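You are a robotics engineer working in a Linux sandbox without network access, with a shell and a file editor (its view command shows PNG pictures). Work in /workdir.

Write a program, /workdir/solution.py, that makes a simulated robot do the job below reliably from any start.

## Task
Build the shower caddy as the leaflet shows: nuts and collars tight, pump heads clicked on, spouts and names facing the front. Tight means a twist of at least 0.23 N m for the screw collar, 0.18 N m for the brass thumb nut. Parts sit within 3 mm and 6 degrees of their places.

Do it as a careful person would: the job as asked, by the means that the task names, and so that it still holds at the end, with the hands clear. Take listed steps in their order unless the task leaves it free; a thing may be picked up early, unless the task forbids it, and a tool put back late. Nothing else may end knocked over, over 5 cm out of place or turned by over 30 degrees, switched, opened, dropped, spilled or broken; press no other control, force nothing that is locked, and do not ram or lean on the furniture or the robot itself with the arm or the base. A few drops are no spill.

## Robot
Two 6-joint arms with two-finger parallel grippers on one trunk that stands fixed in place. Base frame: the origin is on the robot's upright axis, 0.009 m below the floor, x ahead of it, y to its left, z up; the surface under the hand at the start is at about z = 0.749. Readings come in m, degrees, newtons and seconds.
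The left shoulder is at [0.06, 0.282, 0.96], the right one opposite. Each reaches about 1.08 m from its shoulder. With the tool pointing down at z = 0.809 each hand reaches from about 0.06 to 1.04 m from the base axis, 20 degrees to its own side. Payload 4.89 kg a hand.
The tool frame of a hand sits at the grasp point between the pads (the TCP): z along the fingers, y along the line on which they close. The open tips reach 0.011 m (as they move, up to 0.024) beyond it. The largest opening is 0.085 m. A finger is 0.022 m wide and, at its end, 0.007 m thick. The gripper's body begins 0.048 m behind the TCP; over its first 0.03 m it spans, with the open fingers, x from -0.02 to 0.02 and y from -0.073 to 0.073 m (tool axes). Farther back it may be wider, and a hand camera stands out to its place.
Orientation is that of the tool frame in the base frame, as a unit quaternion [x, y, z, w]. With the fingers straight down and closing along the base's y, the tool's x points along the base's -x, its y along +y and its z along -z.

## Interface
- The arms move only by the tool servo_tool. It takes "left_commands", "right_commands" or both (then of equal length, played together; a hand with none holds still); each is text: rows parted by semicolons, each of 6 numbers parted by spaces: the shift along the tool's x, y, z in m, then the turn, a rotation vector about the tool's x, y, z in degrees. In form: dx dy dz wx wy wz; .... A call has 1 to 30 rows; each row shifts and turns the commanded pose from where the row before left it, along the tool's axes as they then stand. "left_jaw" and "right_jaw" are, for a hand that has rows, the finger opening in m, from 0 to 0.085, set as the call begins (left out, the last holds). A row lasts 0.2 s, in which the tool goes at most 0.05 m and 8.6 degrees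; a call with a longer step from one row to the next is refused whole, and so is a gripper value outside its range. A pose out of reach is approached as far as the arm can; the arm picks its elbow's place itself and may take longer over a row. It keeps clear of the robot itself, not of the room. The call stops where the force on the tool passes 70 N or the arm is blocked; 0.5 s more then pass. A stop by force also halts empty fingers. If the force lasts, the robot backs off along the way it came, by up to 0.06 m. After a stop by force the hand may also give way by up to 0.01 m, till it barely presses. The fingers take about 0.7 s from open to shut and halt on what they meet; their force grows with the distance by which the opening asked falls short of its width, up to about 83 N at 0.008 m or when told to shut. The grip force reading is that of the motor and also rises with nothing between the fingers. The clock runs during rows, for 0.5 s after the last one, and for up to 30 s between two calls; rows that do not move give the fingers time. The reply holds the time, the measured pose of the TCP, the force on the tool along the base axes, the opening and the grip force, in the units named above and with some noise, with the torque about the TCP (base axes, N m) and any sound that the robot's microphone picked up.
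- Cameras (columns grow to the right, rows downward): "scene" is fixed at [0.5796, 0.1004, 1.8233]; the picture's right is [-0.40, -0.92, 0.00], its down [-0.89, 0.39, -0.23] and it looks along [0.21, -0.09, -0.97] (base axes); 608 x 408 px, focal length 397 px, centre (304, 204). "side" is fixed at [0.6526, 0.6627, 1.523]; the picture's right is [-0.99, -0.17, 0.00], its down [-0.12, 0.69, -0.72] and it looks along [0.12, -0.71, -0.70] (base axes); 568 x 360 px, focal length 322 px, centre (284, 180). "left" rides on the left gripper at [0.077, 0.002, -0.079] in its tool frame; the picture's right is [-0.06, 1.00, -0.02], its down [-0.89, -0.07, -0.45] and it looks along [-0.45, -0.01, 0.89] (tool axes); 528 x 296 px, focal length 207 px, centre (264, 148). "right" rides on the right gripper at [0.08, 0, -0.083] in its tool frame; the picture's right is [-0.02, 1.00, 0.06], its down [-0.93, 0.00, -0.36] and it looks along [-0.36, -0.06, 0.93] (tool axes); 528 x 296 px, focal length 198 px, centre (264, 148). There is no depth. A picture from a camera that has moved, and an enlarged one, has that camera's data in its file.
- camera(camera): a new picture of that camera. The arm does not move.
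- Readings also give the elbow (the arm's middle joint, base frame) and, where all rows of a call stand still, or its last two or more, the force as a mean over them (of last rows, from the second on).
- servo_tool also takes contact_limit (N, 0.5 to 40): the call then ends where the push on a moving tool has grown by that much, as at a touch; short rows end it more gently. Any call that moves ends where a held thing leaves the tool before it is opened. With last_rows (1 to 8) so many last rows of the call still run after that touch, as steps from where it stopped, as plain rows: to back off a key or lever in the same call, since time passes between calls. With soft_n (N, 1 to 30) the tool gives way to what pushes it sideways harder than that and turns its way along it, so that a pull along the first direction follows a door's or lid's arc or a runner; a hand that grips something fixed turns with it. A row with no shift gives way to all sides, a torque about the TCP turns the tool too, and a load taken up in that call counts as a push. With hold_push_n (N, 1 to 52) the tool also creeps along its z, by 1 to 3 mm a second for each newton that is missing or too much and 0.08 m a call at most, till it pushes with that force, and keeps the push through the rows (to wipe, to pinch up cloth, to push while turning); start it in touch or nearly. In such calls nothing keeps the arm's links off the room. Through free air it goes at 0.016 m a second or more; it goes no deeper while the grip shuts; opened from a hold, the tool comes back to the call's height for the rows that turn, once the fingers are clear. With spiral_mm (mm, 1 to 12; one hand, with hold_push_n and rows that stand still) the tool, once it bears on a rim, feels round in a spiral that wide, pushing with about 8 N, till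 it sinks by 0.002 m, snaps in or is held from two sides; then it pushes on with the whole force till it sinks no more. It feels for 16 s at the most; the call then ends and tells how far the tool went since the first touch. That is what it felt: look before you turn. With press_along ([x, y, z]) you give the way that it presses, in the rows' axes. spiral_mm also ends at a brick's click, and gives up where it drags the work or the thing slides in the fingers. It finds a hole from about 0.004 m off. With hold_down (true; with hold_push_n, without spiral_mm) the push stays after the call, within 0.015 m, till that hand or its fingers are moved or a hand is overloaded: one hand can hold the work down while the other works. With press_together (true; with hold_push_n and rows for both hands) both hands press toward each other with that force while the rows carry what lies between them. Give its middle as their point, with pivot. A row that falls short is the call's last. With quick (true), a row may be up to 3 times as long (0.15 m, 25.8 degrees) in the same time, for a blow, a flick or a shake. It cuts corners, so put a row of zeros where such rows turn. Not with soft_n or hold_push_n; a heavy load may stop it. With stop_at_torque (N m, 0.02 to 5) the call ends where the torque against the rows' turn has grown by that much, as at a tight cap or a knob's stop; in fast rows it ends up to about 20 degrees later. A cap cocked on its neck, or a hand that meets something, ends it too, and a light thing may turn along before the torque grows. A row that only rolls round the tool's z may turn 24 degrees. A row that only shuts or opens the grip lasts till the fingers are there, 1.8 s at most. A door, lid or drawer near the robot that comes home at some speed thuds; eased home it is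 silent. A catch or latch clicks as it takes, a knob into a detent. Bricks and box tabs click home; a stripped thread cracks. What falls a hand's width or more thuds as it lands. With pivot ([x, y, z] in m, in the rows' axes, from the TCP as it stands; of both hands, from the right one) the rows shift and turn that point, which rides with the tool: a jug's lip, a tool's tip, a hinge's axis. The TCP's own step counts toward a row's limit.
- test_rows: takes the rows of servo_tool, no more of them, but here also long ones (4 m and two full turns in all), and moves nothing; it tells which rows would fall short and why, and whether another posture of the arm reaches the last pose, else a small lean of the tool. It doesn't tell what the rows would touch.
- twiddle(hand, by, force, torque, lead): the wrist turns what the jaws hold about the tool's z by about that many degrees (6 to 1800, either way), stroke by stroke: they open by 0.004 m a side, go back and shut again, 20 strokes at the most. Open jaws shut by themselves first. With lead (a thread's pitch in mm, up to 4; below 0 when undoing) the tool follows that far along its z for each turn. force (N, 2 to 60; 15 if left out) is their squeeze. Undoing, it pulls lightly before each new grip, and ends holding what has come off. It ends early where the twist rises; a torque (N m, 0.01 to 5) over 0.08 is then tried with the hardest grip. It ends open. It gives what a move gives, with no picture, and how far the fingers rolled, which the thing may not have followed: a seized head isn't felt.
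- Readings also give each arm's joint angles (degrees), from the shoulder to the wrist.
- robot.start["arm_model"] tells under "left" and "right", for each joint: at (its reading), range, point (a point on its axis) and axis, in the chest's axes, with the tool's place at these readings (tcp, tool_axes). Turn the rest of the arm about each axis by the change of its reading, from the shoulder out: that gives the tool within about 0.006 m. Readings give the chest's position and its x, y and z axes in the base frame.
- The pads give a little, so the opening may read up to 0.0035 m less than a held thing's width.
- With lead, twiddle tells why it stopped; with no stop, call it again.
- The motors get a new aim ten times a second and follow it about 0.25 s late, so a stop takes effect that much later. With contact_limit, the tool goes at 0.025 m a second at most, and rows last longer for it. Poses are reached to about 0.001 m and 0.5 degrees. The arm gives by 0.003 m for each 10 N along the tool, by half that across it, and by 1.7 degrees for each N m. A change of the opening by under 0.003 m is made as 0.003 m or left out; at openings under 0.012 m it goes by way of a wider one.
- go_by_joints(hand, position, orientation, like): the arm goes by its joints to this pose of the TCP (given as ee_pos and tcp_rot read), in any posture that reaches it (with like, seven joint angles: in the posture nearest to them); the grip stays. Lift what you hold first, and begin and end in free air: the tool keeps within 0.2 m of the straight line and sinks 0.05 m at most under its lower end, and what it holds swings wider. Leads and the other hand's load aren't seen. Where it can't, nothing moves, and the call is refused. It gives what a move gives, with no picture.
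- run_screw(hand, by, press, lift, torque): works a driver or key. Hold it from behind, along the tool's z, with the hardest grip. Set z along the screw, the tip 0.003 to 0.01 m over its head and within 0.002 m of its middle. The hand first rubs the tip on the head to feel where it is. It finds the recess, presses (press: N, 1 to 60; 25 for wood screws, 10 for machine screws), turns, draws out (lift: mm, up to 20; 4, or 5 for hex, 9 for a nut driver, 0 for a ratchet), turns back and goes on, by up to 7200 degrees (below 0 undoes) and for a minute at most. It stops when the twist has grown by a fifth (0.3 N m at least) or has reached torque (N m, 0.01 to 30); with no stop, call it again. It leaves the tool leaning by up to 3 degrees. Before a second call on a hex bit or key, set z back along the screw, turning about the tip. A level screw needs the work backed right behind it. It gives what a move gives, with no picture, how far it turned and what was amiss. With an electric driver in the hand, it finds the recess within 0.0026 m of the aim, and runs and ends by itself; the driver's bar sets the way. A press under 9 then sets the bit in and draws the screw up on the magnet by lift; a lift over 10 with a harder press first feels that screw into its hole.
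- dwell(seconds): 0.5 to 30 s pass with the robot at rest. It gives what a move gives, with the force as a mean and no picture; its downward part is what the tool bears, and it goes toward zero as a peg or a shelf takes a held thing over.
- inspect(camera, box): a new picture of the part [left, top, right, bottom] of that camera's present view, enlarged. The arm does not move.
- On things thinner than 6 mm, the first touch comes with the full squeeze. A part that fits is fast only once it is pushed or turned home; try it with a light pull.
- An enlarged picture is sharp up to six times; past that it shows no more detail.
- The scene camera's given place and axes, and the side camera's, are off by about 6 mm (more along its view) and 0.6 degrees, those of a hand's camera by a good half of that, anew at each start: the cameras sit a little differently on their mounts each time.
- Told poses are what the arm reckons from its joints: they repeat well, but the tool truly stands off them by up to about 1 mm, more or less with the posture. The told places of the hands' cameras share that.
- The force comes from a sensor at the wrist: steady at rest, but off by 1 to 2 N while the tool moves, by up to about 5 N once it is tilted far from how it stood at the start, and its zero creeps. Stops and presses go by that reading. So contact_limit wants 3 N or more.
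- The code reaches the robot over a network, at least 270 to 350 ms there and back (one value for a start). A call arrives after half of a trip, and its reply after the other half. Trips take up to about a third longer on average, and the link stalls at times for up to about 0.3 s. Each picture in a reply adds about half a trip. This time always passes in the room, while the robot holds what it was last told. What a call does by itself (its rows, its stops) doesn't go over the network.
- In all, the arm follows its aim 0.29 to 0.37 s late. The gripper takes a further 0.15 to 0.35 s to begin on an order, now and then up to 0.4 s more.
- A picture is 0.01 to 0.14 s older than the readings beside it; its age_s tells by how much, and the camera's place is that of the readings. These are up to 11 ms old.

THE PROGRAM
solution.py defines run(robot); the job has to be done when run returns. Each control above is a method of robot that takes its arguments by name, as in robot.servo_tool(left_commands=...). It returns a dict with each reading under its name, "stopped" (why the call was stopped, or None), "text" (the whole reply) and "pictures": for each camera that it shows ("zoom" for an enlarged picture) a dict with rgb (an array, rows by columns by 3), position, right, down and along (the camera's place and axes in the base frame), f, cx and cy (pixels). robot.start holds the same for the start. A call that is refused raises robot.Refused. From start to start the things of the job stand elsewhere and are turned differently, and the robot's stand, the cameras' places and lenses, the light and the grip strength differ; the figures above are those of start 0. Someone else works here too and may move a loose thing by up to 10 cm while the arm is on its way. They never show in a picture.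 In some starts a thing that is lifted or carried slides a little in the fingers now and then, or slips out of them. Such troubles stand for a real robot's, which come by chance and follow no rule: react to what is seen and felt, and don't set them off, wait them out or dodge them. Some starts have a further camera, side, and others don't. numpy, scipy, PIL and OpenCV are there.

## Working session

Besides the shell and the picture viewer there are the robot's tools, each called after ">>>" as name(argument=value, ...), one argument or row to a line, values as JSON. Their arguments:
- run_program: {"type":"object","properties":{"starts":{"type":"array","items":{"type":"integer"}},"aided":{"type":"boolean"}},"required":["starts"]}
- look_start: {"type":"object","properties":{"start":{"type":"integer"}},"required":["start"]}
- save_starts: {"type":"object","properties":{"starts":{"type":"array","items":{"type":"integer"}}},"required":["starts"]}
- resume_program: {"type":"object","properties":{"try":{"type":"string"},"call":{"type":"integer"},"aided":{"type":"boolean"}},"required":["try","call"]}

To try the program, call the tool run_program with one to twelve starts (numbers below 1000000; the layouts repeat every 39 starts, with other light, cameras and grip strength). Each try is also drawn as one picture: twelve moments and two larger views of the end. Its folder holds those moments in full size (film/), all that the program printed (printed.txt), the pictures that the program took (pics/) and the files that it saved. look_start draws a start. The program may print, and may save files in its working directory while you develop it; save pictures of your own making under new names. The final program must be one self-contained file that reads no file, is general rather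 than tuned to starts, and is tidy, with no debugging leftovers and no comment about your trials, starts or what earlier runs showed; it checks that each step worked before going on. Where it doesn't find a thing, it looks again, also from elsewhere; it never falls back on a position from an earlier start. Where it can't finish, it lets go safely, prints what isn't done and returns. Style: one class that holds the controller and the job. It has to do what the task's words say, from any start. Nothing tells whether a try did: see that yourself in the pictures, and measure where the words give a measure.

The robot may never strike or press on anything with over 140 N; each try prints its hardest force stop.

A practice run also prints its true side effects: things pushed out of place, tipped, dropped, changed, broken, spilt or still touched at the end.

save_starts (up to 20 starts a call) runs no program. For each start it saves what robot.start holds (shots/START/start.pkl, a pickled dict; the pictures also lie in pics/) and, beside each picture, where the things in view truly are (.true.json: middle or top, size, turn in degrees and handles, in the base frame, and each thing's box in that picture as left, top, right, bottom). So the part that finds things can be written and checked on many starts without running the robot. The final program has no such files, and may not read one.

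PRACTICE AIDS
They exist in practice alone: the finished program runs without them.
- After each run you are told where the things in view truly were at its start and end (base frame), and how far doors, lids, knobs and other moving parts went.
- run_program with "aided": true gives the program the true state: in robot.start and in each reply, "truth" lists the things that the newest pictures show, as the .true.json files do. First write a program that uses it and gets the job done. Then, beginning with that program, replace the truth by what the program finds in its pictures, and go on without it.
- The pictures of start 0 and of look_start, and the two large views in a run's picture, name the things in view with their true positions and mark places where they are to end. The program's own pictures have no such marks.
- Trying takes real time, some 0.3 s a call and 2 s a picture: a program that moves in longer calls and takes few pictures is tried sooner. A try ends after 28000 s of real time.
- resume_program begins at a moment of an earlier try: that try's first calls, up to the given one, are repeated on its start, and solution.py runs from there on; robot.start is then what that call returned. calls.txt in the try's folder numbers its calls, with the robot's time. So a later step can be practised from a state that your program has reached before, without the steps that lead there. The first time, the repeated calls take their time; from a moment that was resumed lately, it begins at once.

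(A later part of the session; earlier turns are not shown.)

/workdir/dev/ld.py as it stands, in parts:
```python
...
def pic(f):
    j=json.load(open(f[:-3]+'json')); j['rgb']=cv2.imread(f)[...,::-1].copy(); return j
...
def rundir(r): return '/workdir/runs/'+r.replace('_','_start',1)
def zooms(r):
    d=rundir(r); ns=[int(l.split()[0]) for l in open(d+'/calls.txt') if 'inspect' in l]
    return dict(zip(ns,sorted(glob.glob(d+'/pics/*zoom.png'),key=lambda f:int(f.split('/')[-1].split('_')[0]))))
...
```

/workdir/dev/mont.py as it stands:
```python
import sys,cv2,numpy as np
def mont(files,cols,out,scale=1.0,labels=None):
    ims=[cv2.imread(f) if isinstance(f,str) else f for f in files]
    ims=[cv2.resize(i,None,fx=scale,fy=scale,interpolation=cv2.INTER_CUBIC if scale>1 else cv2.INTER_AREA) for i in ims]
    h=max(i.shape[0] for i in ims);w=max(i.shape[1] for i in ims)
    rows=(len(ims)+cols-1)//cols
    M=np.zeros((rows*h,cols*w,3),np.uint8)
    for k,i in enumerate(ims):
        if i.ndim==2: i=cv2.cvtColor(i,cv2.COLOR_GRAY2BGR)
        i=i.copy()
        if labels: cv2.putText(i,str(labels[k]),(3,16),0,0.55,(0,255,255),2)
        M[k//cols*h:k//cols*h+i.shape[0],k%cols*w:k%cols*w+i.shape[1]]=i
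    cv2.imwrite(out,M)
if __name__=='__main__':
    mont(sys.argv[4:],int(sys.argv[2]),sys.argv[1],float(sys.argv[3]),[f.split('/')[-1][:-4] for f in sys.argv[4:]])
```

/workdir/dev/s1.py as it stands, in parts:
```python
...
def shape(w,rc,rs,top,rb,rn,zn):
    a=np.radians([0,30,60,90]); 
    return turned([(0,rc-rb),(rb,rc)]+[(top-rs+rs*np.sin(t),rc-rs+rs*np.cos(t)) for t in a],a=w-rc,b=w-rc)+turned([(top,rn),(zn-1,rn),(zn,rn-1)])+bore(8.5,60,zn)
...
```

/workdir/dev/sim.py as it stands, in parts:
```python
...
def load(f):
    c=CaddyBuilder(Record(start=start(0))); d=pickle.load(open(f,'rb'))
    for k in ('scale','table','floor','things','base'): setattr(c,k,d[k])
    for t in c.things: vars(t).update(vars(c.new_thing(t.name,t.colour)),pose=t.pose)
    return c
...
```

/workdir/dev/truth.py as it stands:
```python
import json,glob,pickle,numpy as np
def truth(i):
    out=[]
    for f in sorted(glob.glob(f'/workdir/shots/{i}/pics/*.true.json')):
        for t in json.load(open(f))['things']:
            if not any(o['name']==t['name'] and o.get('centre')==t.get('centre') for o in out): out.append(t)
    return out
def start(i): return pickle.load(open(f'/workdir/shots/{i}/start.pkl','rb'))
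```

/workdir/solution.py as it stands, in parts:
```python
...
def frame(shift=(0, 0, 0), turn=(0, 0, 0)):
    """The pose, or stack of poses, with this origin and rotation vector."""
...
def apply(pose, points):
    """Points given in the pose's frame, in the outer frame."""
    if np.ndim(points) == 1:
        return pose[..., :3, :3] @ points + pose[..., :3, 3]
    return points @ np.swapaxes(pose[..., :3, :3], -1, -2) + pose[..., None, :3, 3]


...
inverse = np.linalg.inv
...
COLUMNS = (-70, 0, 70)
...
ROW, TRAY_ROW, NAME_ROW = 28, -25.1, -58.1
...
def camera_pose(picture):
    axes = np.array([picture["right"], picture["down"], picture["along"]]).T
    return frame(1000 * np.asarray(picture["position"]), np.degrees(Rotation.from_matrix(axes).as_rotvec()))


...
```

```bash
cd /workdir; grep -v "  \. [lr] \|feel" runs/073_start273/log.txt | cut -c1-165 | head -90
```

```text
 512.5 #2 STOP [ 660.  -132.   748.3] h0.0 t0.0
 512.5 #2 HOVER nut brass [ 740.1 -161.4  749.9] h-0.4 t0.5 right tilt 0 closing 90 100 at [ 0.   0.  13.6] cost 150
 521.6 #6 fit nut brass 0.85 [ 740.  -161.5  750.4] h-0.4 t0.4 moved [-0.1 -0.1  0.5] [-0.2 -0.1 -0.1] [6, 4]
 530.1 #11 grip nut 0.82 foot [-0.  -0.2  0.3] [ 0.   0.3 -0. ]
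 536.3 #15 STOP [732.  180.  748.3] h0.0 t0.0
 536.3 #15 HOVER collar dark [727.  182.6 748.8] h0.1 t0.0 left tilt 0 closing 80 80 at [ 0.   0.  13.6] cost 150
 552.4 #20 fit collar dark 0.87 [727.7 182.4 747.7] h0.2 t0.0 moved [ 0.7 -0.2 -1.1] [-0.  -0.   0.1] [20, 18]
 560.4 #25 grip collar 0.83 foot [-0.3  0.8 -0.3] [ 0.  -0.5 -0. ]
 566.6 #29 STOP [700.3 240.  748.1] h-90.0 t0.0
 566.6 #29 HOVER head dark [675.4 233.2 748.3] h-88.2 t0.0 left tilt 0 closing 168.75 168.75 at [ 0.   0.  13.9] cost 150
 577.6 #33 fit head dark 0.84 [675.8 234.1 748.6] h-88.2 t0.0 moved [0.4 0.9 0.3] [ 0. -0. -0.] [33, 31]
 585.6 #38 grip head 0.82 foot [-0.2  0.7 -0.1] [ 0.  -0.4 -0.8]
 592.0 #42 == STEP name green [-70.  -58.1   6. ] real 486 cpu 12
 606.1 #47 fit name green 0.77 [ 738.3 -357.5  755. ] h108.3 t0.0 moved [ 0.3 -0.2  0.2] [-0.   0.  -0.1] [47, 45]
 606.1 #47 NAME green [ -0.  -0. 180.]
 606.1 #47 HOVER name green [ 738.3 -357.5  755. ] h-71.7 t0.0 right tilt -5 closing 180 180 at [ 0.   0.  22.6] cost 7
 612.2 #51 fit name green 0.80 [ 738.4 -357.6  755.1] h-71.3 t0.0 moved [ 0.2 -0.1  0.1] [0.  0.  0.4] [51, 49]
 622.4 #55 DROP green [801.   -3.9 773.7] h-90.7 t0.4
 623.9 #56 !!! insert RuntimeError('the name has slipped out of the fingers')
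 651.5 #90 FOLLOW [0.3 0.1 0. ] [ 0.  0. -0.]
 691.9 #94 EXAM name [764.8 -11.7 759.4] h80.7 t85.1 -> name 0.83 [788.7 -15.4 751.4] h81.3 t60.7 [94, 92]
 691.9 #94 LOOK s=1.0287 z=748.3 missing []
 691.9 #94 == STEP name green [-70.  -58.1   6. ] real 598 cpu 50
 700.9 #98 fit name green 0.89 [788.9 -15.4 751.4] h81.3 t60.8 moved [ 0.2  0.  -0.1] [-0.1 -0.1 -0. ] [98, 96]
 700.9 #98 NAME green [-155.4   23.5   87.8]
 700.9 #98 STOP [660.    0.  748.3] h180.0 t0.0
 700.9 #98 HOVER name green [788.9 -15.4 751.4] h-98.7 t60.8 right tilt -10 closing 0 0 at [ 0.   0.  25.7] cost 22
 716.1 #103 fit name green 0.88 [788.7 -15.5 750.8] h-98.7 t60.7 moved [-0.2 -0.1 -0.6] [-0.1  0.2 -0.1] [103, 101]
 727.0 #108 grip name 0.82 foot [-0.1 -0.5  0.2] [-0.   0.2 -0.7]
 733.5 #112 HOVER name green [660.    0.  748.3] h180.0 t0.0 left tilt -5 closing 180 180 at [ 0.   0.  22.6] cost 4
 749.1 #117 fit name green 0.89 [660.7  -1.2 748. ] h179.3 t0.0 moved [ 0.7 -1.2 -0.3] [ 0.   0.  -0.7] [117, 115]
 762.6 #124 grip name 0.78 foot [-0.4  0.7  0.1] [-0.  -0.7  0. ]
 762.6 #124 fit base light 0.81 [862.4 -18.4 749.1] h-90.6 t0.0 moved [ 0.8 -1.1  0.8] [-0.  -0.   0.3] [124, 122]
 767.9 #126 SEEK True [0.3 0.1 0.1] [ 0.2 -0.1  0.1]
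 773.1 #131 fit name green 0.72 [802.5  54.4 755.9] h-90.8 t0.0 moved [-0.9  0.3  0.7] [-0.   0.  -0.3] [129, 131]
 773.1 #131 NAME green [0. 0. 0.]
 773.1 #131 == STEP name orange [  0.  -58.1   6. ] real 671 cpu 58
 788.2 #136 fit name orange 0.81 [ 765.5 -438.6  755.3] h108.5 t0.0 moved [ 0.3 -0.2  0.5] [ 0.  0. -0.] [136, 134]
 788.2 #136 NAME orange [ -0.   -0.1 180. ]
 788.2 #136 HOVER name orange [ 765.5 -438.6  755.3] h-71.5 t0.0 right tilt 0 closing 180 180 at [ 0.   0.  25.7] cost 9
 794.3 #140 fit name orange 0.82 [ 764.9 -438.5  755.8] h-71.4 t0.0 moved [-0.6  0.1  0.5] [0.  0.  0.2] [140, 138]
 805.7 #144 DROP orange [799.9 -77.6 772.4] h-90.0 t0.2
 808.7 #146 !!! insert RuntimeError('the name has slipped out of the fingers')
 835.9 #180 FOLLOW [-0.9  1.1  0. ] [ 0.   0.  -0.3]
 855.2 #184 EXAM name [757.3 -80.9 750.7] h-92.0 t89.6 -> name 0.93 [757.4 -81.  751.9] h-91.8 t90.9 [184, 182]
 855.2 #184 LOOK s=1.0287 z=748.5 missing []
 855.2 #184 == STEP name orange [  0.  -58.1   6. ] real 747 cpu 71
 864.3 #188 fit name orange 0.87 [757.4 -81.1 751.8] h-91.8 t90.9 moved [-0.  -0.1  0. ] [-0. -0. -0.] [188, 186]
 864.3 #188 NAME orange [0. 0. 0.]
 864.3 #188 STOP [660.  -74.4 750.6] h0.0 t90.0
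 864.3 #188 HOVER name orange [757.4 -81.1 751.8] h-91.8 t90.9 right tilt 5 closing 180 180 at [ 0.   0.  14.4] cost 44
 874.9 #192 fit name orange 0.83 [757.6 -81.2 751.8] h-91.9 t91.0 moved [ 0.2 -0.  -0.1] [-0.   0.2 -0.1] [192, 190]
 886.4 #197 grip name 0.82 foot [-0.3 -0.   1. ] [-0.2 -0.5  0. ]
 892.5 #201 STOP [672.    0.  748.5] h-60.0 t0.0
 892.5 #201 HOVER name orange [660.  -74.4 750.6] h0.0 t90.0 right tilt 40 closing 180 180 at [ 0.   0.  23.7] cost 61
 903.4 #205 fit name orange 0.91 [659.8 -74.8 751.8] h0.2 t89.1 moved [-0.1 -0.4  1.5] [ 0.9  0.3 -0.1] [205, 203]
 914.7 #210 grip name 0.71 foot [-0.6 -0.2  1. ] [ 0. -0. -0.]
 921.1 #214 HOVER name orange [672.    0.  748.5] h-60.0 t0.0 right tilt 0 closing 180 180 at [ 0.   0.  25.7] cost 9
 927.7 #218 fit name orange 0.76 [671.3   0.1 748.7] h-59.9 t0.1 moved [-0.7  0.1  0.2] [ 0.1 -0.1  0.1] [218, 216]
 939.5 #225 grip name 0.84 foot [-0.1 -0.3  0.2] [0.  0.2 0.3]
 939.5 #225 fit base light 0.77 [862.6 -18.8 750. ] h-90.5 t0.0 moved [ 1.1 -1.4  0.9] [-0.   0.   0.3] [225, 223]
 944.6 #227 SEEK True [ 0.1 -0.4 -0.5] [-0.2 -0.   0.1]
 949.8 #232 fit name orange 0.75 [802.3 -17.9 756.6] h-90.5 t0.0 moved [-0.5  0.3  0.4] [0.  0.  0.1] [230, 232]
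 949.8 #232 NAME orange [0. 0. 0.]
 949.8 #232 == STEP name pink [ 70.  -58.1   6. ] real 835 cpu 84
 956.7 #236 fit name pink 0.83 [ 710.4 -276.4  756.1] h108.5 t0.0 moved [-0.5  0.4  0.9] [ 0.   0.  -0.3] [236, 234]
 956.7 #236 NAME pink [0. 0. 0.]
 956.7 #236 HOVER name pink [ 710.4 -276.4  756.1] h108.5 t0.0 right tilt 0 closing 180 180 at [ 0.   0.  25.7] cost 16
 968.1 #241 fit name pink 0.88 [ 710.6 -277.   755.3] h108.4 t0.0 moved [ 0.2 -0.6 -0.8] [ 0.  -0.  -0.1] [241, 239]
 982.9 #246 DROP pink [801.7 -86.9 768.2] h-79.4 t0.3
 984.4 #247 !!! insert RuntimeError('the name has slipped out of the fingers')
1011.5 #281 FOLLOW [-1.2  1.4 -0. ] [-0.   0.  -0.2]
1051.1 #285 EXAM name [862.4 -86.7 827.7] h94.9 t4.4 -> None [285, 283]
1059.1 #289 EXAM name [801.8 -85.9 763.8] h101.3 t1.0 -> name 0.60 [801.6 -86.7 765.1] h101.0 t0.4 [289, 287]
1059.1 #289 LOOK s=1.0287 z=748.9 missing []
1059.1 #289 == STEP name pink [ 70.  -58.1   6. ] real 970 cpu 139
1068.0 #293 fit name pink 0.80 [801.7 -86.5 765.2] h101.2 t0.3 moved [0.1 0.1 0.1] [0.3 0.4 0.2] [293, 291]
1068.0 #293 NAME pink [  0.  -1. 180.]
1068.0 #293 HOVER name pink [801.7 -86.5 765.2] h-78.8 t0.3 right tilt -5 closing 180 180 at [ 0.   0.  25.7] cost 12
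1074.1 #297 fit name pink 0.79 [801.6 -86.7 765.3] h-78.8 t0.6 moved [-0.2 -0.1  0.2] [-0.1 -0.5 -0.1] [297, 295]
1085.5 #304 grip name 0.72 foot [ 0.5 -0.8  0.5] [-0.2  1.5 -0.5]
1085.5 #304 fit base light 0.80 [862.4 -18.8 750.2] h-90.7 t0.0 moved [ 1.  -1.4  0.2] [0.  0.  0.1] [304, 302]
1096.6 #310 SEEK True [-0.9 -0.6  0.4] [0.1 0.4 0.1]
1102.0 #315 fit name pink 0.77 [801.4 -89.9 756.4] h-91.0 t0.0 moved [-0.4  0.2  0.1] [-0.  -0.  -0.4] [313, 315]
1102.0 #315 NAME pink [0. 0. 0.]
```

```bash
cd /workdir; cat src/*.py > solution.py; awk 'length>120' solution.py | wc -l; python3 -m py_compile solution.py && wc -l solution.py; cp -r src dev/src_074; awk 'BEGIN{n=0} /^$/{n++; next} {if(n>2) print NR": "n" blank lines"; n=0}' solution.py; for r in 064 065 067 069 072; do echo $r $(ls -d runs/${r}_* | wc -l) $(find runs/${r}_* -type f -printf '%TT\n' | sort | sed -n '1p;$p' | cut -c1-8); grep -h "END real" runs/${r}_*/log.txt 2>/dev/null | awk '{printf "%s/%s ", $5, $7}'; echo; done
```

```text
0
2259 solution.py
064 8 00:00:00 16:12:25
2228/105 2352/99 2576/124 2593/137 2218/102 2303/140 2524/152 1939/98 
065 8 00:00:00 17:03:30
2057/101 2603/114 2196/115 2118/107 2810/136 2385/107 2213/107 826/211 
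067 8 00:00:00 18:16:55
2380/179 2335/138 3120/160 2618/107 1974/115 3449/626 2625/174 2088/96 
069 5 00:00:00 19:40:25

072 5 00:00:00 20:48:34
```

>>> run_program(
  starts=[276,277,278,279,280,281,282,283],
)

```text
start 276: the program ran to its end; ended at 1664 s after 800 calls; force stops 0; side effects: none; picture: runs/074_start276/film.png
truly, at the start (base frame, m): caddy base middle [0.865, -0.191, 0.798], turned 59.0 degrees; green caddy bottle middle [1.027, 0.258, 0.795], turned -77.0 degrees; dip tube pump middle [0.912, -0.452, 0.812], turned -105.0 degrees; green name plate middle [0.769, -0.394, 0.756], turned 89.0 degrees; orange caddy bottle middle [0.795, 0.33, 0.795], turned 45.0 degrees; dip tube pump middle [0.876, -0.489, 0.812], turned -77.0 degrees; orange name plate middle [0.768, -0.548, 0.756], turned 89.0 degrees; pink caddy bottle middle [0.951, 0.256, 0.795], turned 44.0 degrees; dip tube pump middle [0.841, -0.526, 0.812], turned -6.0 degrees; pink name plate middle [0.768, -0.471, 0.756], turned 89.0 degrees; lock plate middle [0.668, -0.193, 0.753], turned -85.0 degrees; white drip tray middle [0.77, -0.129, 0.746], turned -110.0 degrees; screw collar middle [0.85, 0.136, 0.745], turned -87.0 degrees; pump head middle [0.707, -0.475, 0.747], turned -100.0 degrees; screw collar middle [0.781, 0.163, 0.745], turned -67.0 degrees; pump head middle [0.812, 0.25, 0.747], turned -148.0 degrees
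truly, at the end (base frame, m): caddy base middle [0.796, -0.08, 0.798], turned -90.0 degrees; green caddy bottle middle [0.821, -0.014, 0.802], turned -90.0 degrees; dip tube pump middle [0.821, -0.014, 0.827], turned -52.0 degrees; green name plate middle [0.742, -0.014, 0.757], turned -90.0 degrees; orange caddy bottle middle [0.822, -0.079, 0.802], turned -1.0 degrees; dip tube pump middle [0.822, -0.079, 0.827], turned -44.0 degrees; orange name plate middle [0.743, -0.08, 0.757], turned -90.0 degrees; pink caddy bottle middle [0.822, -0.145, 0.802], turned 89.0 degrees; dip tube pump middle [0.822, -0.145, 0.827], turned 36.0 degrees; pink name plate middle [0.742, -0.144, 0.757], turned -90.0 degrees; lock plate middle [0.822, -0.079, 0.839], turned -90.0 degrees; white drip tray middle [0.773, -0.079, 0.753], turned -90.0 degrees; screw collar middle [0.822, -0.079, 0.857], turned 66.0 degrees; pump head middle [0.807, -0.145, 0.892], turned -90.0 degrees; screw collar middle [0.821, -0.014, 0.857], turned 19.0 degrees; pump head middle [0.806, -0.014, 0.892], turned -90.0 degrees
Mishap: the name has slipped out of the fingers
Mishap: the name was not gripped: it is not between the fingers
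The caddy is built.

start 277: the program ran to its end; ended at 1358 s after 646 calls; force stops 0; side effects: none; picture: runs/074_start277/film.png
truly, at the start (base frame, m): caddy base middle [0.884, -0.085, 0.801], turned -91.0 degrees; green caddy bottle middle [0.817, 0.265, 0.797], turned -89.0 degrees; dip tube pump middle [0.896, -0.313, 0.816], turned -27.0 degrees; green name plate middle [0.75, -0.43, 0.755], turned 107.0 degrees; orange caddy bottle middle [0.844, 0.151, 0.797], turned -13.0 degrees; dip tube pump middle [0.916, -0.365, 0.816], turned -4.0 degrees; orange name plate middle [0.775, -0.51, 0.755], turned 107.0 degrees; pink caddy bottle middle [0.96, 0.194, 0.797], turned -159.0 degrees; dip tube pump middle [0.936, -0.416, 0.816], turned 136.0 degrees; pink name plate middle [0.726, -0.351, 0.755], turned 107.0 degrees; lock plate middle [0.725, -0.108, 0.751], turned -81.0 degrees; white drip tray middle [0.622, -0.078, 0.744], turned -87.0 degrees; screw collar middle [0.636, 0.196, 0.743], turned 37.0 degrees; pump head middle [0.701, 0.192, 0.745], turned -52.0 degrees; screw collar middle [0.63, 0.121, 0.743], turned -109.0 degrees; pump head middle [0.759, 0.151, 0.745], turned 87.0 degrees
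truly, at the end (base frame, m): caddy base middle [0.852, -0.081, 0.801], turned -83.0 degrees; green caddy bottle middle [0.871, -0.008, 0.804], turned -84.0 degrees; dip tube pump middle [0.871, -0.008, 0.832], turned -43.0 degrees; green name plate middle [0.785, -0.019, 0.756], turned -83.0 degrees; orange caddy bottle middle [0.879, -0.078, 0.804], turned 6.0 degrees; dip tube pump middle [0.879, -0.078, 0.832], turned 42.0 degrees; orange name plate middle [0.794, -0.089, 0.756], turned -83.0 degrees; pink caddy bottle middle [0.888, -0.148, 0.804], turned -174.0 degrees; dip tube pump middle [0.888, -0.148, 0.832], turned 172.0 degrees; pink name plate middle [0.802, -0.158, 0.756], turned -82.0 degrees; lock plate middle [0.88, -0.079, 0.845], turned -83.0 degrees; white drip tray middle [0.827, -0.085, 0.751], turned -83.0 degrees; screw collar middle [0.871, -0.008, 0.864], turned 156.0 degrees; pump head middle [0.863, -0.08, 0.902], turned -83.0 degrees; screw collar middle [0.879, -0.078, 0.864], turned 74.0 degrees; pump head middle [0.872, -0.15, 0.902], turned -82.0 degrees
Mishap: the collar was not gripped: it is not between the fingers
The caddy is built.

start 278: the program ran to its end; ended at 1427 s after 668 calls; force stops 0; side effects: none; picture: runs/074_start278/film.png
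truly, at the start (base frame, m): caddy base middle [0.887, 0.151, 0.803], turned -93.0 degrees; green caddy bottle middle [0.62, 0.556, 0.799], turned -177.0 degrees; dip tube pump middle [0.954, -0.081, 0.819], turned 144.0 degrees; green name plate middle [0.837, -0.224, 0.754], turned -65.0 degrees; orange caddy bottle middle [0.844, 0.51, 0.799], turned 53.0 degrees; dip tube pump middle [0.966, -0.138, 0.819], turned -101.0 degrees; orange name plate middle [0.875, -0.305, 0.754], turned -65.0 degrees; pink caddy bottle middle [0.859, 0.429, 0.799], turned 22.0 degrees; dip tube pump middle [0.954, -0.211, 0.819], turned 170.0 degrees; pink name plate middle [0.798, -0.143, 0.754], turned 115.0 degrees; lock plate middle [0.728, 0.146, 0.747], turned 100.0 degrees; white drip tray middle [0.654, 0.125, 0.742], turned -76.0 degrees; screw collar middle [0.785, 0.37, 0.741], turned -69.0 degrees; pump head middle [0.622, 0.379, 0.743], turned 79.0 degrees; screw collar middle [0.622, 0.321, 0.741], turned 86.0 degrees; pump head middle [0.782, 0.424, 0.743], turned 84.0 degrees
truly, at the end (base frame, m): caddy base middle [0.862, 0.123, 0.803], turned -81.0 degrees; green caddy bottle middle [0.881, 0.203, 0.807], turned -170.0 degrees; dip tube pump middle [0.88, 0.203, 0.836], turned 166.0 degrees; green name plate middle [0.788, 0.189, 0.755], turned -81.0 degrees; orange caddy bottle middle [0.892, 0.128, 0.807], turned 10.0 degrees; dip tube pump middle [0.892, 0.128, 0.836], turned -88.0 degrees; orange name plate middle [0.8, 0.114, 0.755], turned -81.0 degrees; pink caddy bottle middle [0.903, 0.052, 0.807], turned 9.0 degrees; dip tube pump middle [0.904, 0.053, 0.836], turned -170.0 degrees; pink name plate middle [0.812, 0.038, 0.755], turned -81.0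 degrees; lock plate middle [0.893, 0.128, 0.85], turned 99.0 degrees; white drip tray middle [0.836, 0.119, 0.75], turned -81.0 degrees; screw collar middle [0.892, 0.128, 0.871], turned -138.0 degrees; pump head middle [0.887, 0.05, 0.913], turned -80.0 degrees; screw collar middle [0.903, 0.052, 0.871], turned 20.0 degrees; pump head middle [0.875, 0.125, 0.912], turned -81.0 degrees
Mishap: the collar was not gripped: it is not between the fingers
The caddy is built.

start 279: the program ran to its end; ended at 1470 s after 647 calls; force stops 0; side effects: none; picture: runs/074_start279/film.png
truly, at the start (base frame, m): caddy base middle [0.908, -0.037, 0.808], turned -90.0 degrees; green caddy bottle middle [0.808, 0.48, 0.804], turned -33.0 degrees; dip tube pump middle [0.881, -0.264, 0.822], turned -175.0 degrees; green name plate middle [0.79, -0.335, 0.763], turned -81.0 degrees; orange caddy bottle middle [0.808, 0.322, 0.804], turned -5.0 degrees; dip tube pump middle [0.918, -0.303, 0.822], turned -47.0 degrees; orange name plate middle [0.778, -0.254, 0.763], turned 98.0 degrees; pink caddy bottle middle [0.666, 0.429, 0.804], turned -3.0 degrees; dip tube pump middle [0.955, -0.343, 0.822], turned 0.0 degrees; pink name plate middle [0.802, -0.416, 0.763], turned -82.0 degrees; lock plate middle [0.75, -0.032, 0.758], turned 87.0 degrees; white drip tray middle [0.668, -0.003, 0.752], turned -73.0 degrees; screw collar middle [0.864, 0.208, 0.751], turned -164.0 degrees; pump head middle [0.633, 0.168, 0.753], turned -75.0 degrees; screw collar middle [0.747, 0.195, 0.751], turned -88.0 degrees; pump head middle [0.715, 0.277, 0.753], turned -90.0 degrees
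truly, at the end (base frame, m): caddy base middle [0.876, -0.06, 0.808], turned -90.0 degrees; green caddy bottle middle [0.903, 0.01, 0.811], turned -90.0 degrees; dip tube pump middle [0.903, 0.009, 0.838], turned -169.0 degrees; green name plate middle [0.819, 0.009, 0.764], turned -91.0 degrees; orange caddy bottle middle [0.904, -0.06, 0.811], turned 0.0 degrees; dip tube pump middle [0.904, -0.06, 0.838], turned -18.0 degrees; orange name plate middle [0.819, -0.06, 0.764], turned -90.0 degrees; pink caddy bottle middle [0.903, -0.129, 0.811], turned -90.0 degrees; dip tube pump middle [0.903, -0.129, 0.838], turned -6.0 degrees; pink name plate middle [0.818, -0.128, 0.764], turned -90.0 degrees; lock plate middle [0.905, -0.061, 0.851], turned -90.0 degrees; white drip tray middle [0.852, -0.06, 0.759], turned -90.0 degrees; screw collar middle [0.903, 0.01, 0.87], turned -96.0 degrees; pump head middle [0.888, -0.129, 0.907], turned -91.0 degrees; screw collar middle [0.904, -0.06, 0.87], turned 6.0 degrees; pump head middle [0.887, 0.009, 0.907], turned -90.0 degrees
The caddy is built.

start 280: the program ran to its end; ended at 1665 s after 707 calls; force stops 0; side effects: none; picture: runs/074_start280/film.png
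truly, at the start (base frame, m): caddy base middle [0.902, 0.039, 0.802], turned -109.0 degrees; green caddy bottle middle [0.889, 0.33, 0.798], turned -98.0 degrees; dip tube pump middle [0.933, -0.211, 0.816], turned -130.0 degrees; green name plate middle [0.758, -0.369, 0.759], turned 87.0 degrees; orange caddy bottle middle [0.939, 0.421, 0.798], turned -24.0 degrees; dip tube pump middle [0.896, -0.248, 0.816], turned -91.0 degrees; orange name plate middle [0.761, -0.29, 0.759], turned 87.0 degrees; pink caddy bottle middle [0.755, 0.548, 0.798], turned 84.0 degrees; dip tube pump middle [0.858, -0.284, 0.816], turned -127.0 degrees; pink name plate middle [0.765, -0.211, 0.759], turned 87.0 degrees; lock plate middle [0.737, 0.033, 0.755], turned 77.0 degrees; white drip tray middle [0.659, 0.022, 0.748], turned -86.0 degrees; screw collar middle [0.813, 0.289, 0.747], turned -63.0 degrees; pump head middle [0.78, 0.21, 0.749], turned -88.0 degrees; screw collar middle [0.88, 0.386, 0.747], turned -119.0 degrees; pump head middle [0.628, 0.346, 0.749], turned -104.0 degrees
truly, at the end (base frame, m): caddy base middle [0.878, -0.02, 0.802], turned -104.0 degrees; green caddy bottle middle [0.92, 0.038, 0.805], turned -104.0 degrees; dip tube pump middle [0.921, 0.038, 0.831], turned -133.0 degrees; green name plate middle [0.841, 0.059, 0.76], turned -104.0 degrees; orange caddy bottle middle [0.904, -0.026, 0.805], turned -14.0 degrees; dip tube pump middle [0.904, -0.026, 0.831], turned -76.0 degrees; orange name plate middle [0.824, -0.006, 0.76], turned -104.0 degrees; pink caddy bottle middle [0.887, -0.091, 0.805], turned 76.0 degrees; dip tube pump middle [0.887, -0.091, 0.831], turned -84.0 degrees; pink name plate middle [0.808, -0.071, 0.76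], turned -104.0 degrees; lock plate middle [0.904, -0.026, 0.844], turned 76.0 degrees; white drip tray middle [0.855, -0.015, 0.755], turned -104.0 degrees; screw collar middle [0.887, -0.091, 0.862], turned -79.0 degrees; pump head middle [0.873, -0.087, 0.898], turned -105.0 degrees; screw collar middle [0.904, -0.026, 0.862], turned -143.0 degrees; pump head middle [0.89, -0.023, 0.898], turned -104.0 degrees
The caddy is built.

start 281: the program ran to its end; ended at 1521 s after 713 calls; force stops 0; side effects: none; picture: runs/074_start281/film.png
truly, at the start (base frame, m): caddy base middle [0.921, -0.157, 0.811], turned -125.0 degrees; green caddy bottle middle [0.836, 0.308, 0.808], turned 167.0 degrees; dip tube pump middle [0.875, -0.428, 0.827], turned 30.0 degrees; green name plate middle [0.718, -0.453, 0.763], turned 92.0 degrees; orange caddy bottle middle [1.033, 0.053, 0.808], turned 109.0 degrees; dip tube pump middle [0.874, -0.487, 0.827], turned 107.0 degrees; orange name plate middle [0.721, -0.542, 0.763], turned -88.0 degrees; pink caddy bottle middle [1.005, 0.316, 0.808], turned 116.0 degrees; dip tube pump middle [0.874, -0.546, 0.827], turned -1.0 degrees; pink name plate middle [0.716, -0.364, 0.763], turned -88.0 degrees; lock plate middle [0.675, -0.119, 0.758], turned 94.0 degrees; white drip tray middle [0.746, -0.133, 0.752], turned 84.0 degrees; screw collar middle [0.804, 0.051, 0.75], turned -61.0 degrees; pump head middle [0.703, 0.081, 0.752], turned -89.0 degrees; screw collar middle [0.88, 0.147, 0.75], turned -78.0 degrees; pump head middle [0.824, 0.091, 0.752], turned -90.0 degrees
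truly, at the end (base frame, m): caddy base middle [0.921, -0.157, 0.811], turned -125.0 degrees; green caddy bottle middle [0.988, -0.113, 0.815], turned -126.0 degrees; dip tube pump middle [0.988, -0.113, 0.845], turned 54.0 degrees; green name plate middle [0.914, -0.059, 0.764], turned -125.0 degrees; orange caddy bottle middle [0.946, -0.173, 0.815], turned 144.0 degrees; dip tube pump middle [0.946, -0.173, 0.845], turned 150.0 degrees; orange name plate middle [0.87, -0.121, 0.764], turned -125.0 degrees; pink caddy bottle middle [0.903, -0.235, 0.815], turned 54.0 degrees; dip tube pump middle [0.903, -0.236, 0.845], turned 32.0 degrees; pink name plate middle [0.827, -0.182, 0.764], turned -125.0 degrees; lock plate middle [0.945, -0.175, 0.858], turned 55.0 degrees; white drip tray middle [0.898, -0.143, 0.762], turned 55.0 degrees; screw collar middle [0.903, -0.235, 0.879], turned 153.0 degrees; pump head middle [0.932, -0.163, 0.919], turned -126.0 degrees; screw collar middle [0.946, -0.173, 0.879], turned 153.0 degrees; pump head middle [0.975, -0.102, 0.919], turned -127.0 degrees
The caddy is built.

start 282: the program ran to its end; ended at 1496 s after 653 calls; force stops 0; side effects: none; picture: runs/074_start282/film.png
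truly, at the start (base frame, m): caddy base middle [0.916, -0.026, 0.799], turned -87.0 degrees; green caddy bottle middle [0.979, 0.255, 0.796], turned 44.0 degrees; dip tube pump middle [0.894, -0.308, 0.814], turned 164.0 degrees; green name plate middle [0.713, -0.395, 0.754], turned 76.0 degrees; orange caddy bottle middle [0.816, 0.432, 0.796], turned -102.0 degrees; dip tube pump middle [0.861, -0.352, 0.814], turned 112.0 degrees; orange name plate middle [0.733, -0.314, 0.754], turned 76.0 degrees; pink caddy bottle middle [0.829, 0.193, 0.796], turned -112.0 degrees; dip tube pump middle [0.828, -0.396, 0.814], turned 160.0 degrees; pink name plate middle [0.753, -0.234, 0.754], turned 76.0 degrees; lock plate middle [0.736, -0.023, 0.749], turned 81.0 degrees; white drip tray middle [0.645, -0.082, 0.743], turned -82.0 degrees; screw collar middle [0.746, 0.164, 0.742], turned -102.0 degrees; pump head middle [0.681, 0.183, 0.744], turned -88.0 degrees; screw collar middle [0.647, -0.244, 0.742], turned -54.0 degrees; pump head middle [0.666, 0.252, 0.744], turned -109.0 degrees
truly, at the end (base frame, m): caddy base middle [0.87, -0.039, 0.799], turned -94.0 degrees; green caddy bottle middle [0.902, 0.029, 0.803], turned 86.0 degrees; dip tube pump middle [0.902, 0.029, 0.83], turned -180.0 degrees; green name plate middle [0.817, 0.035, 0.755], turned -95.0 degrees; orange caddy bottle middle [0.898, -0.041, 0.803], turned -95.0 degrees; dip tube pump middle [0.897, -0.041, 0.83], turned 119.0 degrees; orange name plate middle [0.812, -0.035, 0.755], turned -94.0 degrees; pink caddy bottle middle [0.892, -0.111, 0.803], turned 176.0 degrees; dip tube pump middle [0.892, -0.111, 0.83], turned -173.0 degrees; pink name plate middle [0.806, -0.104,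 0.755], turned -94.0 degrees; lock plate middle [0.898, -0.041, 0.843], turned -95.0 degrees; white drip tray middle [0.845, -0.036, 0.75], turned -94.0 degrees; screw collar middle [0.898, -0.041, 0.863], turned -178.0 degrees; pump head middle [0.876, -0.109, 0.9], turned -95.0 degrees; screw collar middle [0.892, -0.111, 0.863], turned -83.0 degrees; pump head middle [0.881, -0.04, 0.9], turned -95.0 degrees
Mishap: the nut was not gripped: it is not between the fingers
The caddy is built.

start 283: the program ran to its end; ended at 1521 s after 727 calls; force stops 0; side effects: none; picture: runs/074_start283/film.png
truly, at the start (base frame, m): caddy base middle [0.929, -0.2, 0.792], turned -90.0 degrees; green caddy bottle middle [0.938, 0.336, 0.789], turned 107.0 degrees; dip tube pump middle [0.873, -0.456, 0.806], turned -156.0 degrees; green name plate middle [0.748, -0.439, 0.75], turned -105.0 degrees; orange caddy bottle middle [0.774, 0.25, 0.789], turned 123.0 degrees; dip tube pump middle [0.844, -0.499, 0.806], turned 59.0 degrees; orange name plate middle [0.728, -0.514, 0.75], turned -104.0 degrees; pink caddy bottle middle [0.894, 0.081, 0.789], turned 44.0 degrees; dip tube pump middle [0.813, -0.54, 0.806], turned -133.0 degrees; pink name plate middle [0.707, -0.589, 0.75], turned 75.0 degrees; lock plate middle [0.699, -0.158, 0.747], turned -98.0 degrees; white drip tray middle [0.631, -0.105, 0.739], turned 86.0 degrees; screw collar middle [0.799, -0.039, 0.738], turned 108.0 degrees; pump head middle [0.698, 0.034, 0.74], turned -84.0 degrees; screw collar middle [0.818, 0.107, 0.738], turned -73.0 degrees; pump head middle [0.72, 0.101, 0.74], turned -87.0 degrees
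truly, at the end (base frame, m): caddy base middle [0.821, -0.101, 0.792], turned -90.0 degrees; green caddy bottle middle [0.847, -0.035, 0.795], turned 89.0 degrees; dip tube pump middle [0.846, -0.035, 0.821], turned -146.0 degrees; green name plate middle [0.766, -0.035, 0.751], turned -89.0 degrees; orange caddy bottle middle [0.847, -0.101, 0.795], turned 90.0 degrees; dip tube pump middle [0.847, -0.1, 0.821], turned 81.0 degrees; orange name plate middle [0.766, -0.1, 0.751], turned -89.0 degrees; pink caddy bottle middle [0.847, -0.167, 0.795], turned -1.0 degrees; dip tube pump middle [0.846, -0.166, 0.821], turned -74.0 degrees; pink name plate middle [0.767, -0.166, 0.751], turned -90.0 degrees; lock plate middle [0.847, -0.101, 0.833], turned -89.0 degrees; white drip tray middle [0.797, -0.101, 0.746], turned 90.0 degrees; screw collar middle [0.847, -0.167, 0.851], turned -20.0 degrees; pump head middle [0.831, -0.167, 0.886], turned -89.0 degrees; screw collar middle [0.847, -0.101, 0.851], turned 174.0 degrees; pump head middle [0.832, -0.1, 0.886], turned -90.0 degrees
Mishap: the collar was not gripped: it is not between the fingers
The caddy is built.
```

>>> run_program(
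  starts=[284,285],
)

```text
start 284: the program ran to its end; ended at 1428 s after 637 calls; force stops 0; side effects: none; picture: runs/075_start284/film.png
truly, at the start (base frame, m): caddy base middle [0.907, 0.122, 0.807], turned -79.0 degrees; green caddy bottle middle [0.834, 0.585, 0.803], turned 86.0 degrees; dip tube pump middle [0.857, -0.192, 0.823], turned -79.0 degrees; green name plate middle [0.745, -0.145, 0.758], turned -84.0 degrees; orange caddy bottle middle [0.81, 0.346, 0.803], turned -28.0 degrees; dip tube pump middle [0.849, -0.251, 0.823], turned -50.0 degrees; orange name plate middle [0.761, -0.312, 0.758], turned -84.0 degrees; pink caddy bottle middle [0.847, 0.42, 0.803], turned -69.0 degrees; dip tube pump middle [0.84, -0.309, 0.823], turned -167.0 degrees; pink name plate middle [0.754, -0.234, 0.758], turned 96.0 degrees; lock plate middle [0.748, 0.113, 0.751], turned 100.0 degrees; white drip tray middle [0.669, 0.09, 0.746], turned -78.0 degrees; screw collar middle [0.709, 0.318, 0.745], turned -61.0 degrees; pump head middle [0.624, 0.241, 0.747], turned -98.0 degrees; screw collar middle [0.742, 0.417, 0.745], turned 39.0 degrees; pump head middle [0.656, 0.35, 0.747], turned -84.0 degrees
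truly, at the end (base frame, m): caddy base middle [0.877, 0.1, 0.807], turned -83.0 degrees; green caddy bottle middle [0.897, 0.18, 0.811], turned 97.0 degrees; dip tube pump middle [0.897, 0.179, 0.841], turned -36.0 degrees; green name plate middle [0.805, 0.168, 0.759], turned -83.0 degrees; orange caddy bottle middle [0.907, 0.104, 0.811], turned 6.0 degrees; dip tube pump middle [0.907, 0.105, 0.841], turned -25.0 degrees; orange name plate middle [0.815, 0.092, 0.759], turned -83.0 degrees; pink caddy bottle middle [0.917, 0.029, 0.811], turned -82.0 degrees; dip tube pump middle [0.917, 0.03, 0.841], turned -130.0 degrees; pink name plate middle [0.824, 0.017, 0.759], turned -82.0 degrees; lock plate middle [0.907, 0.104, 0.855], turned -83.0 degrees; white drip tray middle [0.85, 0.098, 0.754], turned -83.0 degrees; screw collar middle [0.917, 0.029, 0.876], turned 24.0 degrees; pump head middle [0.9, 0.027, 0.916], turned -82.0 degrees; screw collar middle [0.907, 0.104, 0.876], turned 138.0 degrees; pump head middle [0.89, 0.102, 0.917], turned -82.0 degrees
The caddy is built.

start 285: the program ran to its end; ended at 1635 s after 810 calls; force stops 0; side effects: none; picture: runs/075_start285/film.png
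truly, at the start (base frame, m): caddy base middle [0.888, -0.194, 0.813], turned 87.0 degrees; green caddy bottle middle [0.985, 0.045, 0.809], turned -44.0 degrees; dip tube pump middle [0.795, -0.454, 0.828], turned -55.0 degrees; green name plate middle [0.683, -0.582, 0.768], turned 76.0 degrees; orange caddy bottle middle [0.872, 0.058, 0.809], turned -91.0 degrees; dip tube pump middle [0.803, -0.509, 0.828], turned -130.0 degrees; orange name plate middle [0.724, -0.422, 0.768], turned 76.0 degrees; pink caddy bottle middle [0.761, 0.273, 0.809], turned 98.0 degrees; dip tube pump middle [0.81, -0.562, 0.828], turned -157.0 degrees; pink name plate middle [0.704, -0.502, 0.768], turned 76.0 degrees; lock plate middle [0.738, -0.174, 0.763], turned 80.0 degrees; white drip tray middle [0.653, -0.159, 0.757], turned 100.0 degrees; screw collar middle [0.818, 0.012, 0.756], turned -130.0 degrees; pump head middle [0.722, 0.047, 0.758], turned -95.0 degrees; screw collar middle [0.805, 0.09, 0.756], turned -96.0 degrees; pump head middle [0.724, 0.106, 0.758], turned -121.0 degrees
truly, at the end (base frame, m): caddy base middle [0.872, -0.179, 0.813], turned -97.0 degrees; green caddy bottle middle [0.908, -0.114, 0.816], turned -7.0 degrees; dip tube pump middle [0.908, -0.114, 0.844], turned 45.0 degrees; green name plate middle [0.823, -0.104, 0.769], turned -97.0 degrees; orange caddy bottle middle [0.899, -0.183, 0.816], turned -98.0 degrees; dip tube pump middle [0.898, -0.184, 0.844], turned -52.0 degrees; orange name plate middle [0.815, -0.173, 0.769], turned -97.0 degrees; pink caddy bottle middle [0.891, -0.252, 0.816], turned 82.0 degrees; dip tube pump middle [0.891, -0.252, 0.844], turned -144.0 degrees; pink name plate middle [0.806, -0.242,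 0.769], turned -97.0 degrees; lock plate middle [0.9, -0.184, 0.857], turned 83.0 degrees; white drip tray middle [0.848, -0.176, 0.764], turned 83.0 degrees; screw collar middle [0.891, -0.252, 0.876], turned -53.0 degrees; pump head middle [0.875, -0.25, 0.913], turned -97.0 degrees; screw collar middle [0.899, -0.183, 0.876], turned -36.0 degrees; pump head middle [0.883, -0.182, 0.913], turned -97.0 degrees
Mishap: the collar sits askew
Mishap: the name was not gripped: it is not between the fingers
The caddy is built.
```

```bash
cd /workdir/dev; cat t64.py | head -30; ls ../runs/074_start276/film ../runs/074_start276; python3 -c "
import cv2,glob
print(cv2.imread(sorted(glob.glob('/workdir/runs/074_start276/film/*'))[-1]).shape)"
```

```text
from ld import *
import multiprocessing as mp
def job(a):
    r,ns=a; vs=[moment(r,n) for n in ns]; c=vs[-1][0]; vs=[v for _,v in vs]
    t=min((t for t in c.known('head') if t.seat),key=lambda t:length(t.pose[:2,3]-vs[0].tool[:2,3])); m=t.pose; t0=time.time()
    try: c.fit(vs,t,5)
    except RuntimeError as e: return r,ns,np.full(3,99.),np.zeros(3),0
    return r,ns,(c.righting(t)@m[:3,:3]).round(1),apply(t.pose-m,t.middle*Z).round(1),round(time.time()-t0,1)
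if __name__=='__main__':
    J=[]
    for d in (d for p in sys.argv[1:] for d in sorted(glob.glob('../runs/%s_*'%p))):
        L=[l for l in open(d+'/log.txt') if '   . ' not in l]
        for i,l in enumerate(L):
            if ' fit head' in l and 'SEEK True' in L[i-1]: J.append((d.split('/')[-1].replace('start',''),eval(re.findall(r'\[[^[]*\]',l)[-1])))
    R=mp.Pool(2).map(job,J); T=np.array([length(r[2]) for r in R]); print(len(R),np.percentile(T,[50,80,90,95]),np.mean([r[2] for r in R],0),np.std([r[2] for r in R],0),'off',np.percentile([length(r[3]*(1,1,.6)) for r in R],[50,90,100]),'time',np.mean([r[4] for r in R]),'views',np.bincount([len(r[1]) for r in R]))
    for r,t in zip(R,T):
        if t>3 or length(r[3]*(1,1,.6))>2.3: print(*r)
../runs/074_start276:
calls.txt
film
film.png
pics
printed.txt
solution.py

../runs/074_start276/film:
00_0s.png
01_68s.png
02_117s.png
03_203s.png
04_287s.png
05_405s.png
06_560s.png
07_769s.png
08_1000s.png
09_1239s.png
10_1449s.png
11_1664s.png
(400, 640, 3)
```

```bash
cd /workdir/dev; cat > t80.py <<'E'
from ld import *
E={'074_276':(796,-80,-90,892,.935),'074_277':(852,-81,-83,902,1.01),'074_278':(862,123,-81,912,1.09),'074_279':(876,-60,-90,907,.99),'074_280':(878,-20,-104,898,.95),'074_281':(921,-157,-125,919,1.06),'074_282':(870,-39,-94,900,1.),'074_283':(821,-101,-90,886,.945),'075_284':(877,100,-83,916,1.085),'075_285':(872,-179,-97,913,.995)}
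A=[];B=[];LB=[]
for r,(x,y,h,zh,s) in E.items():
    d=rundir(r); p=pic(d+'/pics/000_scene.png'); im=cv2.imread(sorted(glob.glob(d+'/film/*'))[-1]); q=apply(inverse(camera_pose(p)),np.array([x,y,zh-90.]))
    k=im.shape[0]/p['rgb'].shape[0]; u=np.array(im.shape[1::-1])/2+k*p['f']*q[:2]/q[2]; g=340/(2*190*k*p['f']/q[2])
    A.append(cv2.warpAffine(im,np.array([[g,0,170-g*u[0]],[0,g,170-g*u[1]]]),(340,340),flags=cv2.INTER_CUBIC))
    z=zooms(r); base=frame((x,y,0),h*Z)
    for cx in COLUMNS:
        P=apply(base,np.array([cx*s,ROW*s,zh]))
        for n in sorted(z,reverse=True):
            j=json.load(open(z[n][:-3]+'json')); q=apply(inverse(camera_pose(j)),P); u=np.array([j['cx'],j['cy']])+j['f']*q[:2]/q[2]
            if 0<q[2]<220:
                i=cv2.imread(z[n]); H,W=i.shape[:2]
                if .3*W<u[0]<.7*W and .25*H<u[1]<.9*H: B.append(cv2.resize(i,(280,160),interpolation=cv2.INTER_AREA)); LB.append(f'{r[4:]} #{n}'); break
        else: B.append(np.zeros((160,280,3),'u1')); LB.append(r)
mont(A,5,'/workdir/view/a.png',1,[r[4:] for r in E]); mont(B,6,'/workdir/view/b.png',1,LB)
E
python3 t80.py; cd ..; cmp solution.py runs/075_start285/solution.py && cmp solution.py runs/074_start276/solution.py && echo same; grep -n "#" solution.py | grep -v "# -----" | cut -c1-150; grep -n "print(" solution.py
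```

```text
same
316:APRON = np.array(block(160, 70, 0, 300, y=-60) + block(110, 100, 0, 300, y=-100))  # the hand's room at the names
1090:            # A view that shows little of the caddy fits many poses; the one that is known comes first.
1408:            share = 0.1 if fit.name == "plate" else 0.4  # The lock plate mirrors the bottles' colours.
1714:        # A bottle also has to clear the tray, which stands higher than the rim of its pocket.
1774:        # A plate that has caught on a stud hangs askew in the fingers and has to be taken anew.
1853:            # The readings scatter: the fewer of them are taken together, the wider is the margin.
1878:            # A leaning hand may not feel the thread's end in a fast stroke, so from there on it also tries slowly.
2159:            # The camera has to see the plate's face, and best from well above.
2231:                print(f"Mishap: {mishap}")
2255:        print("Not done: " + ", ".join(left) if left else "The caddy is built.")
```

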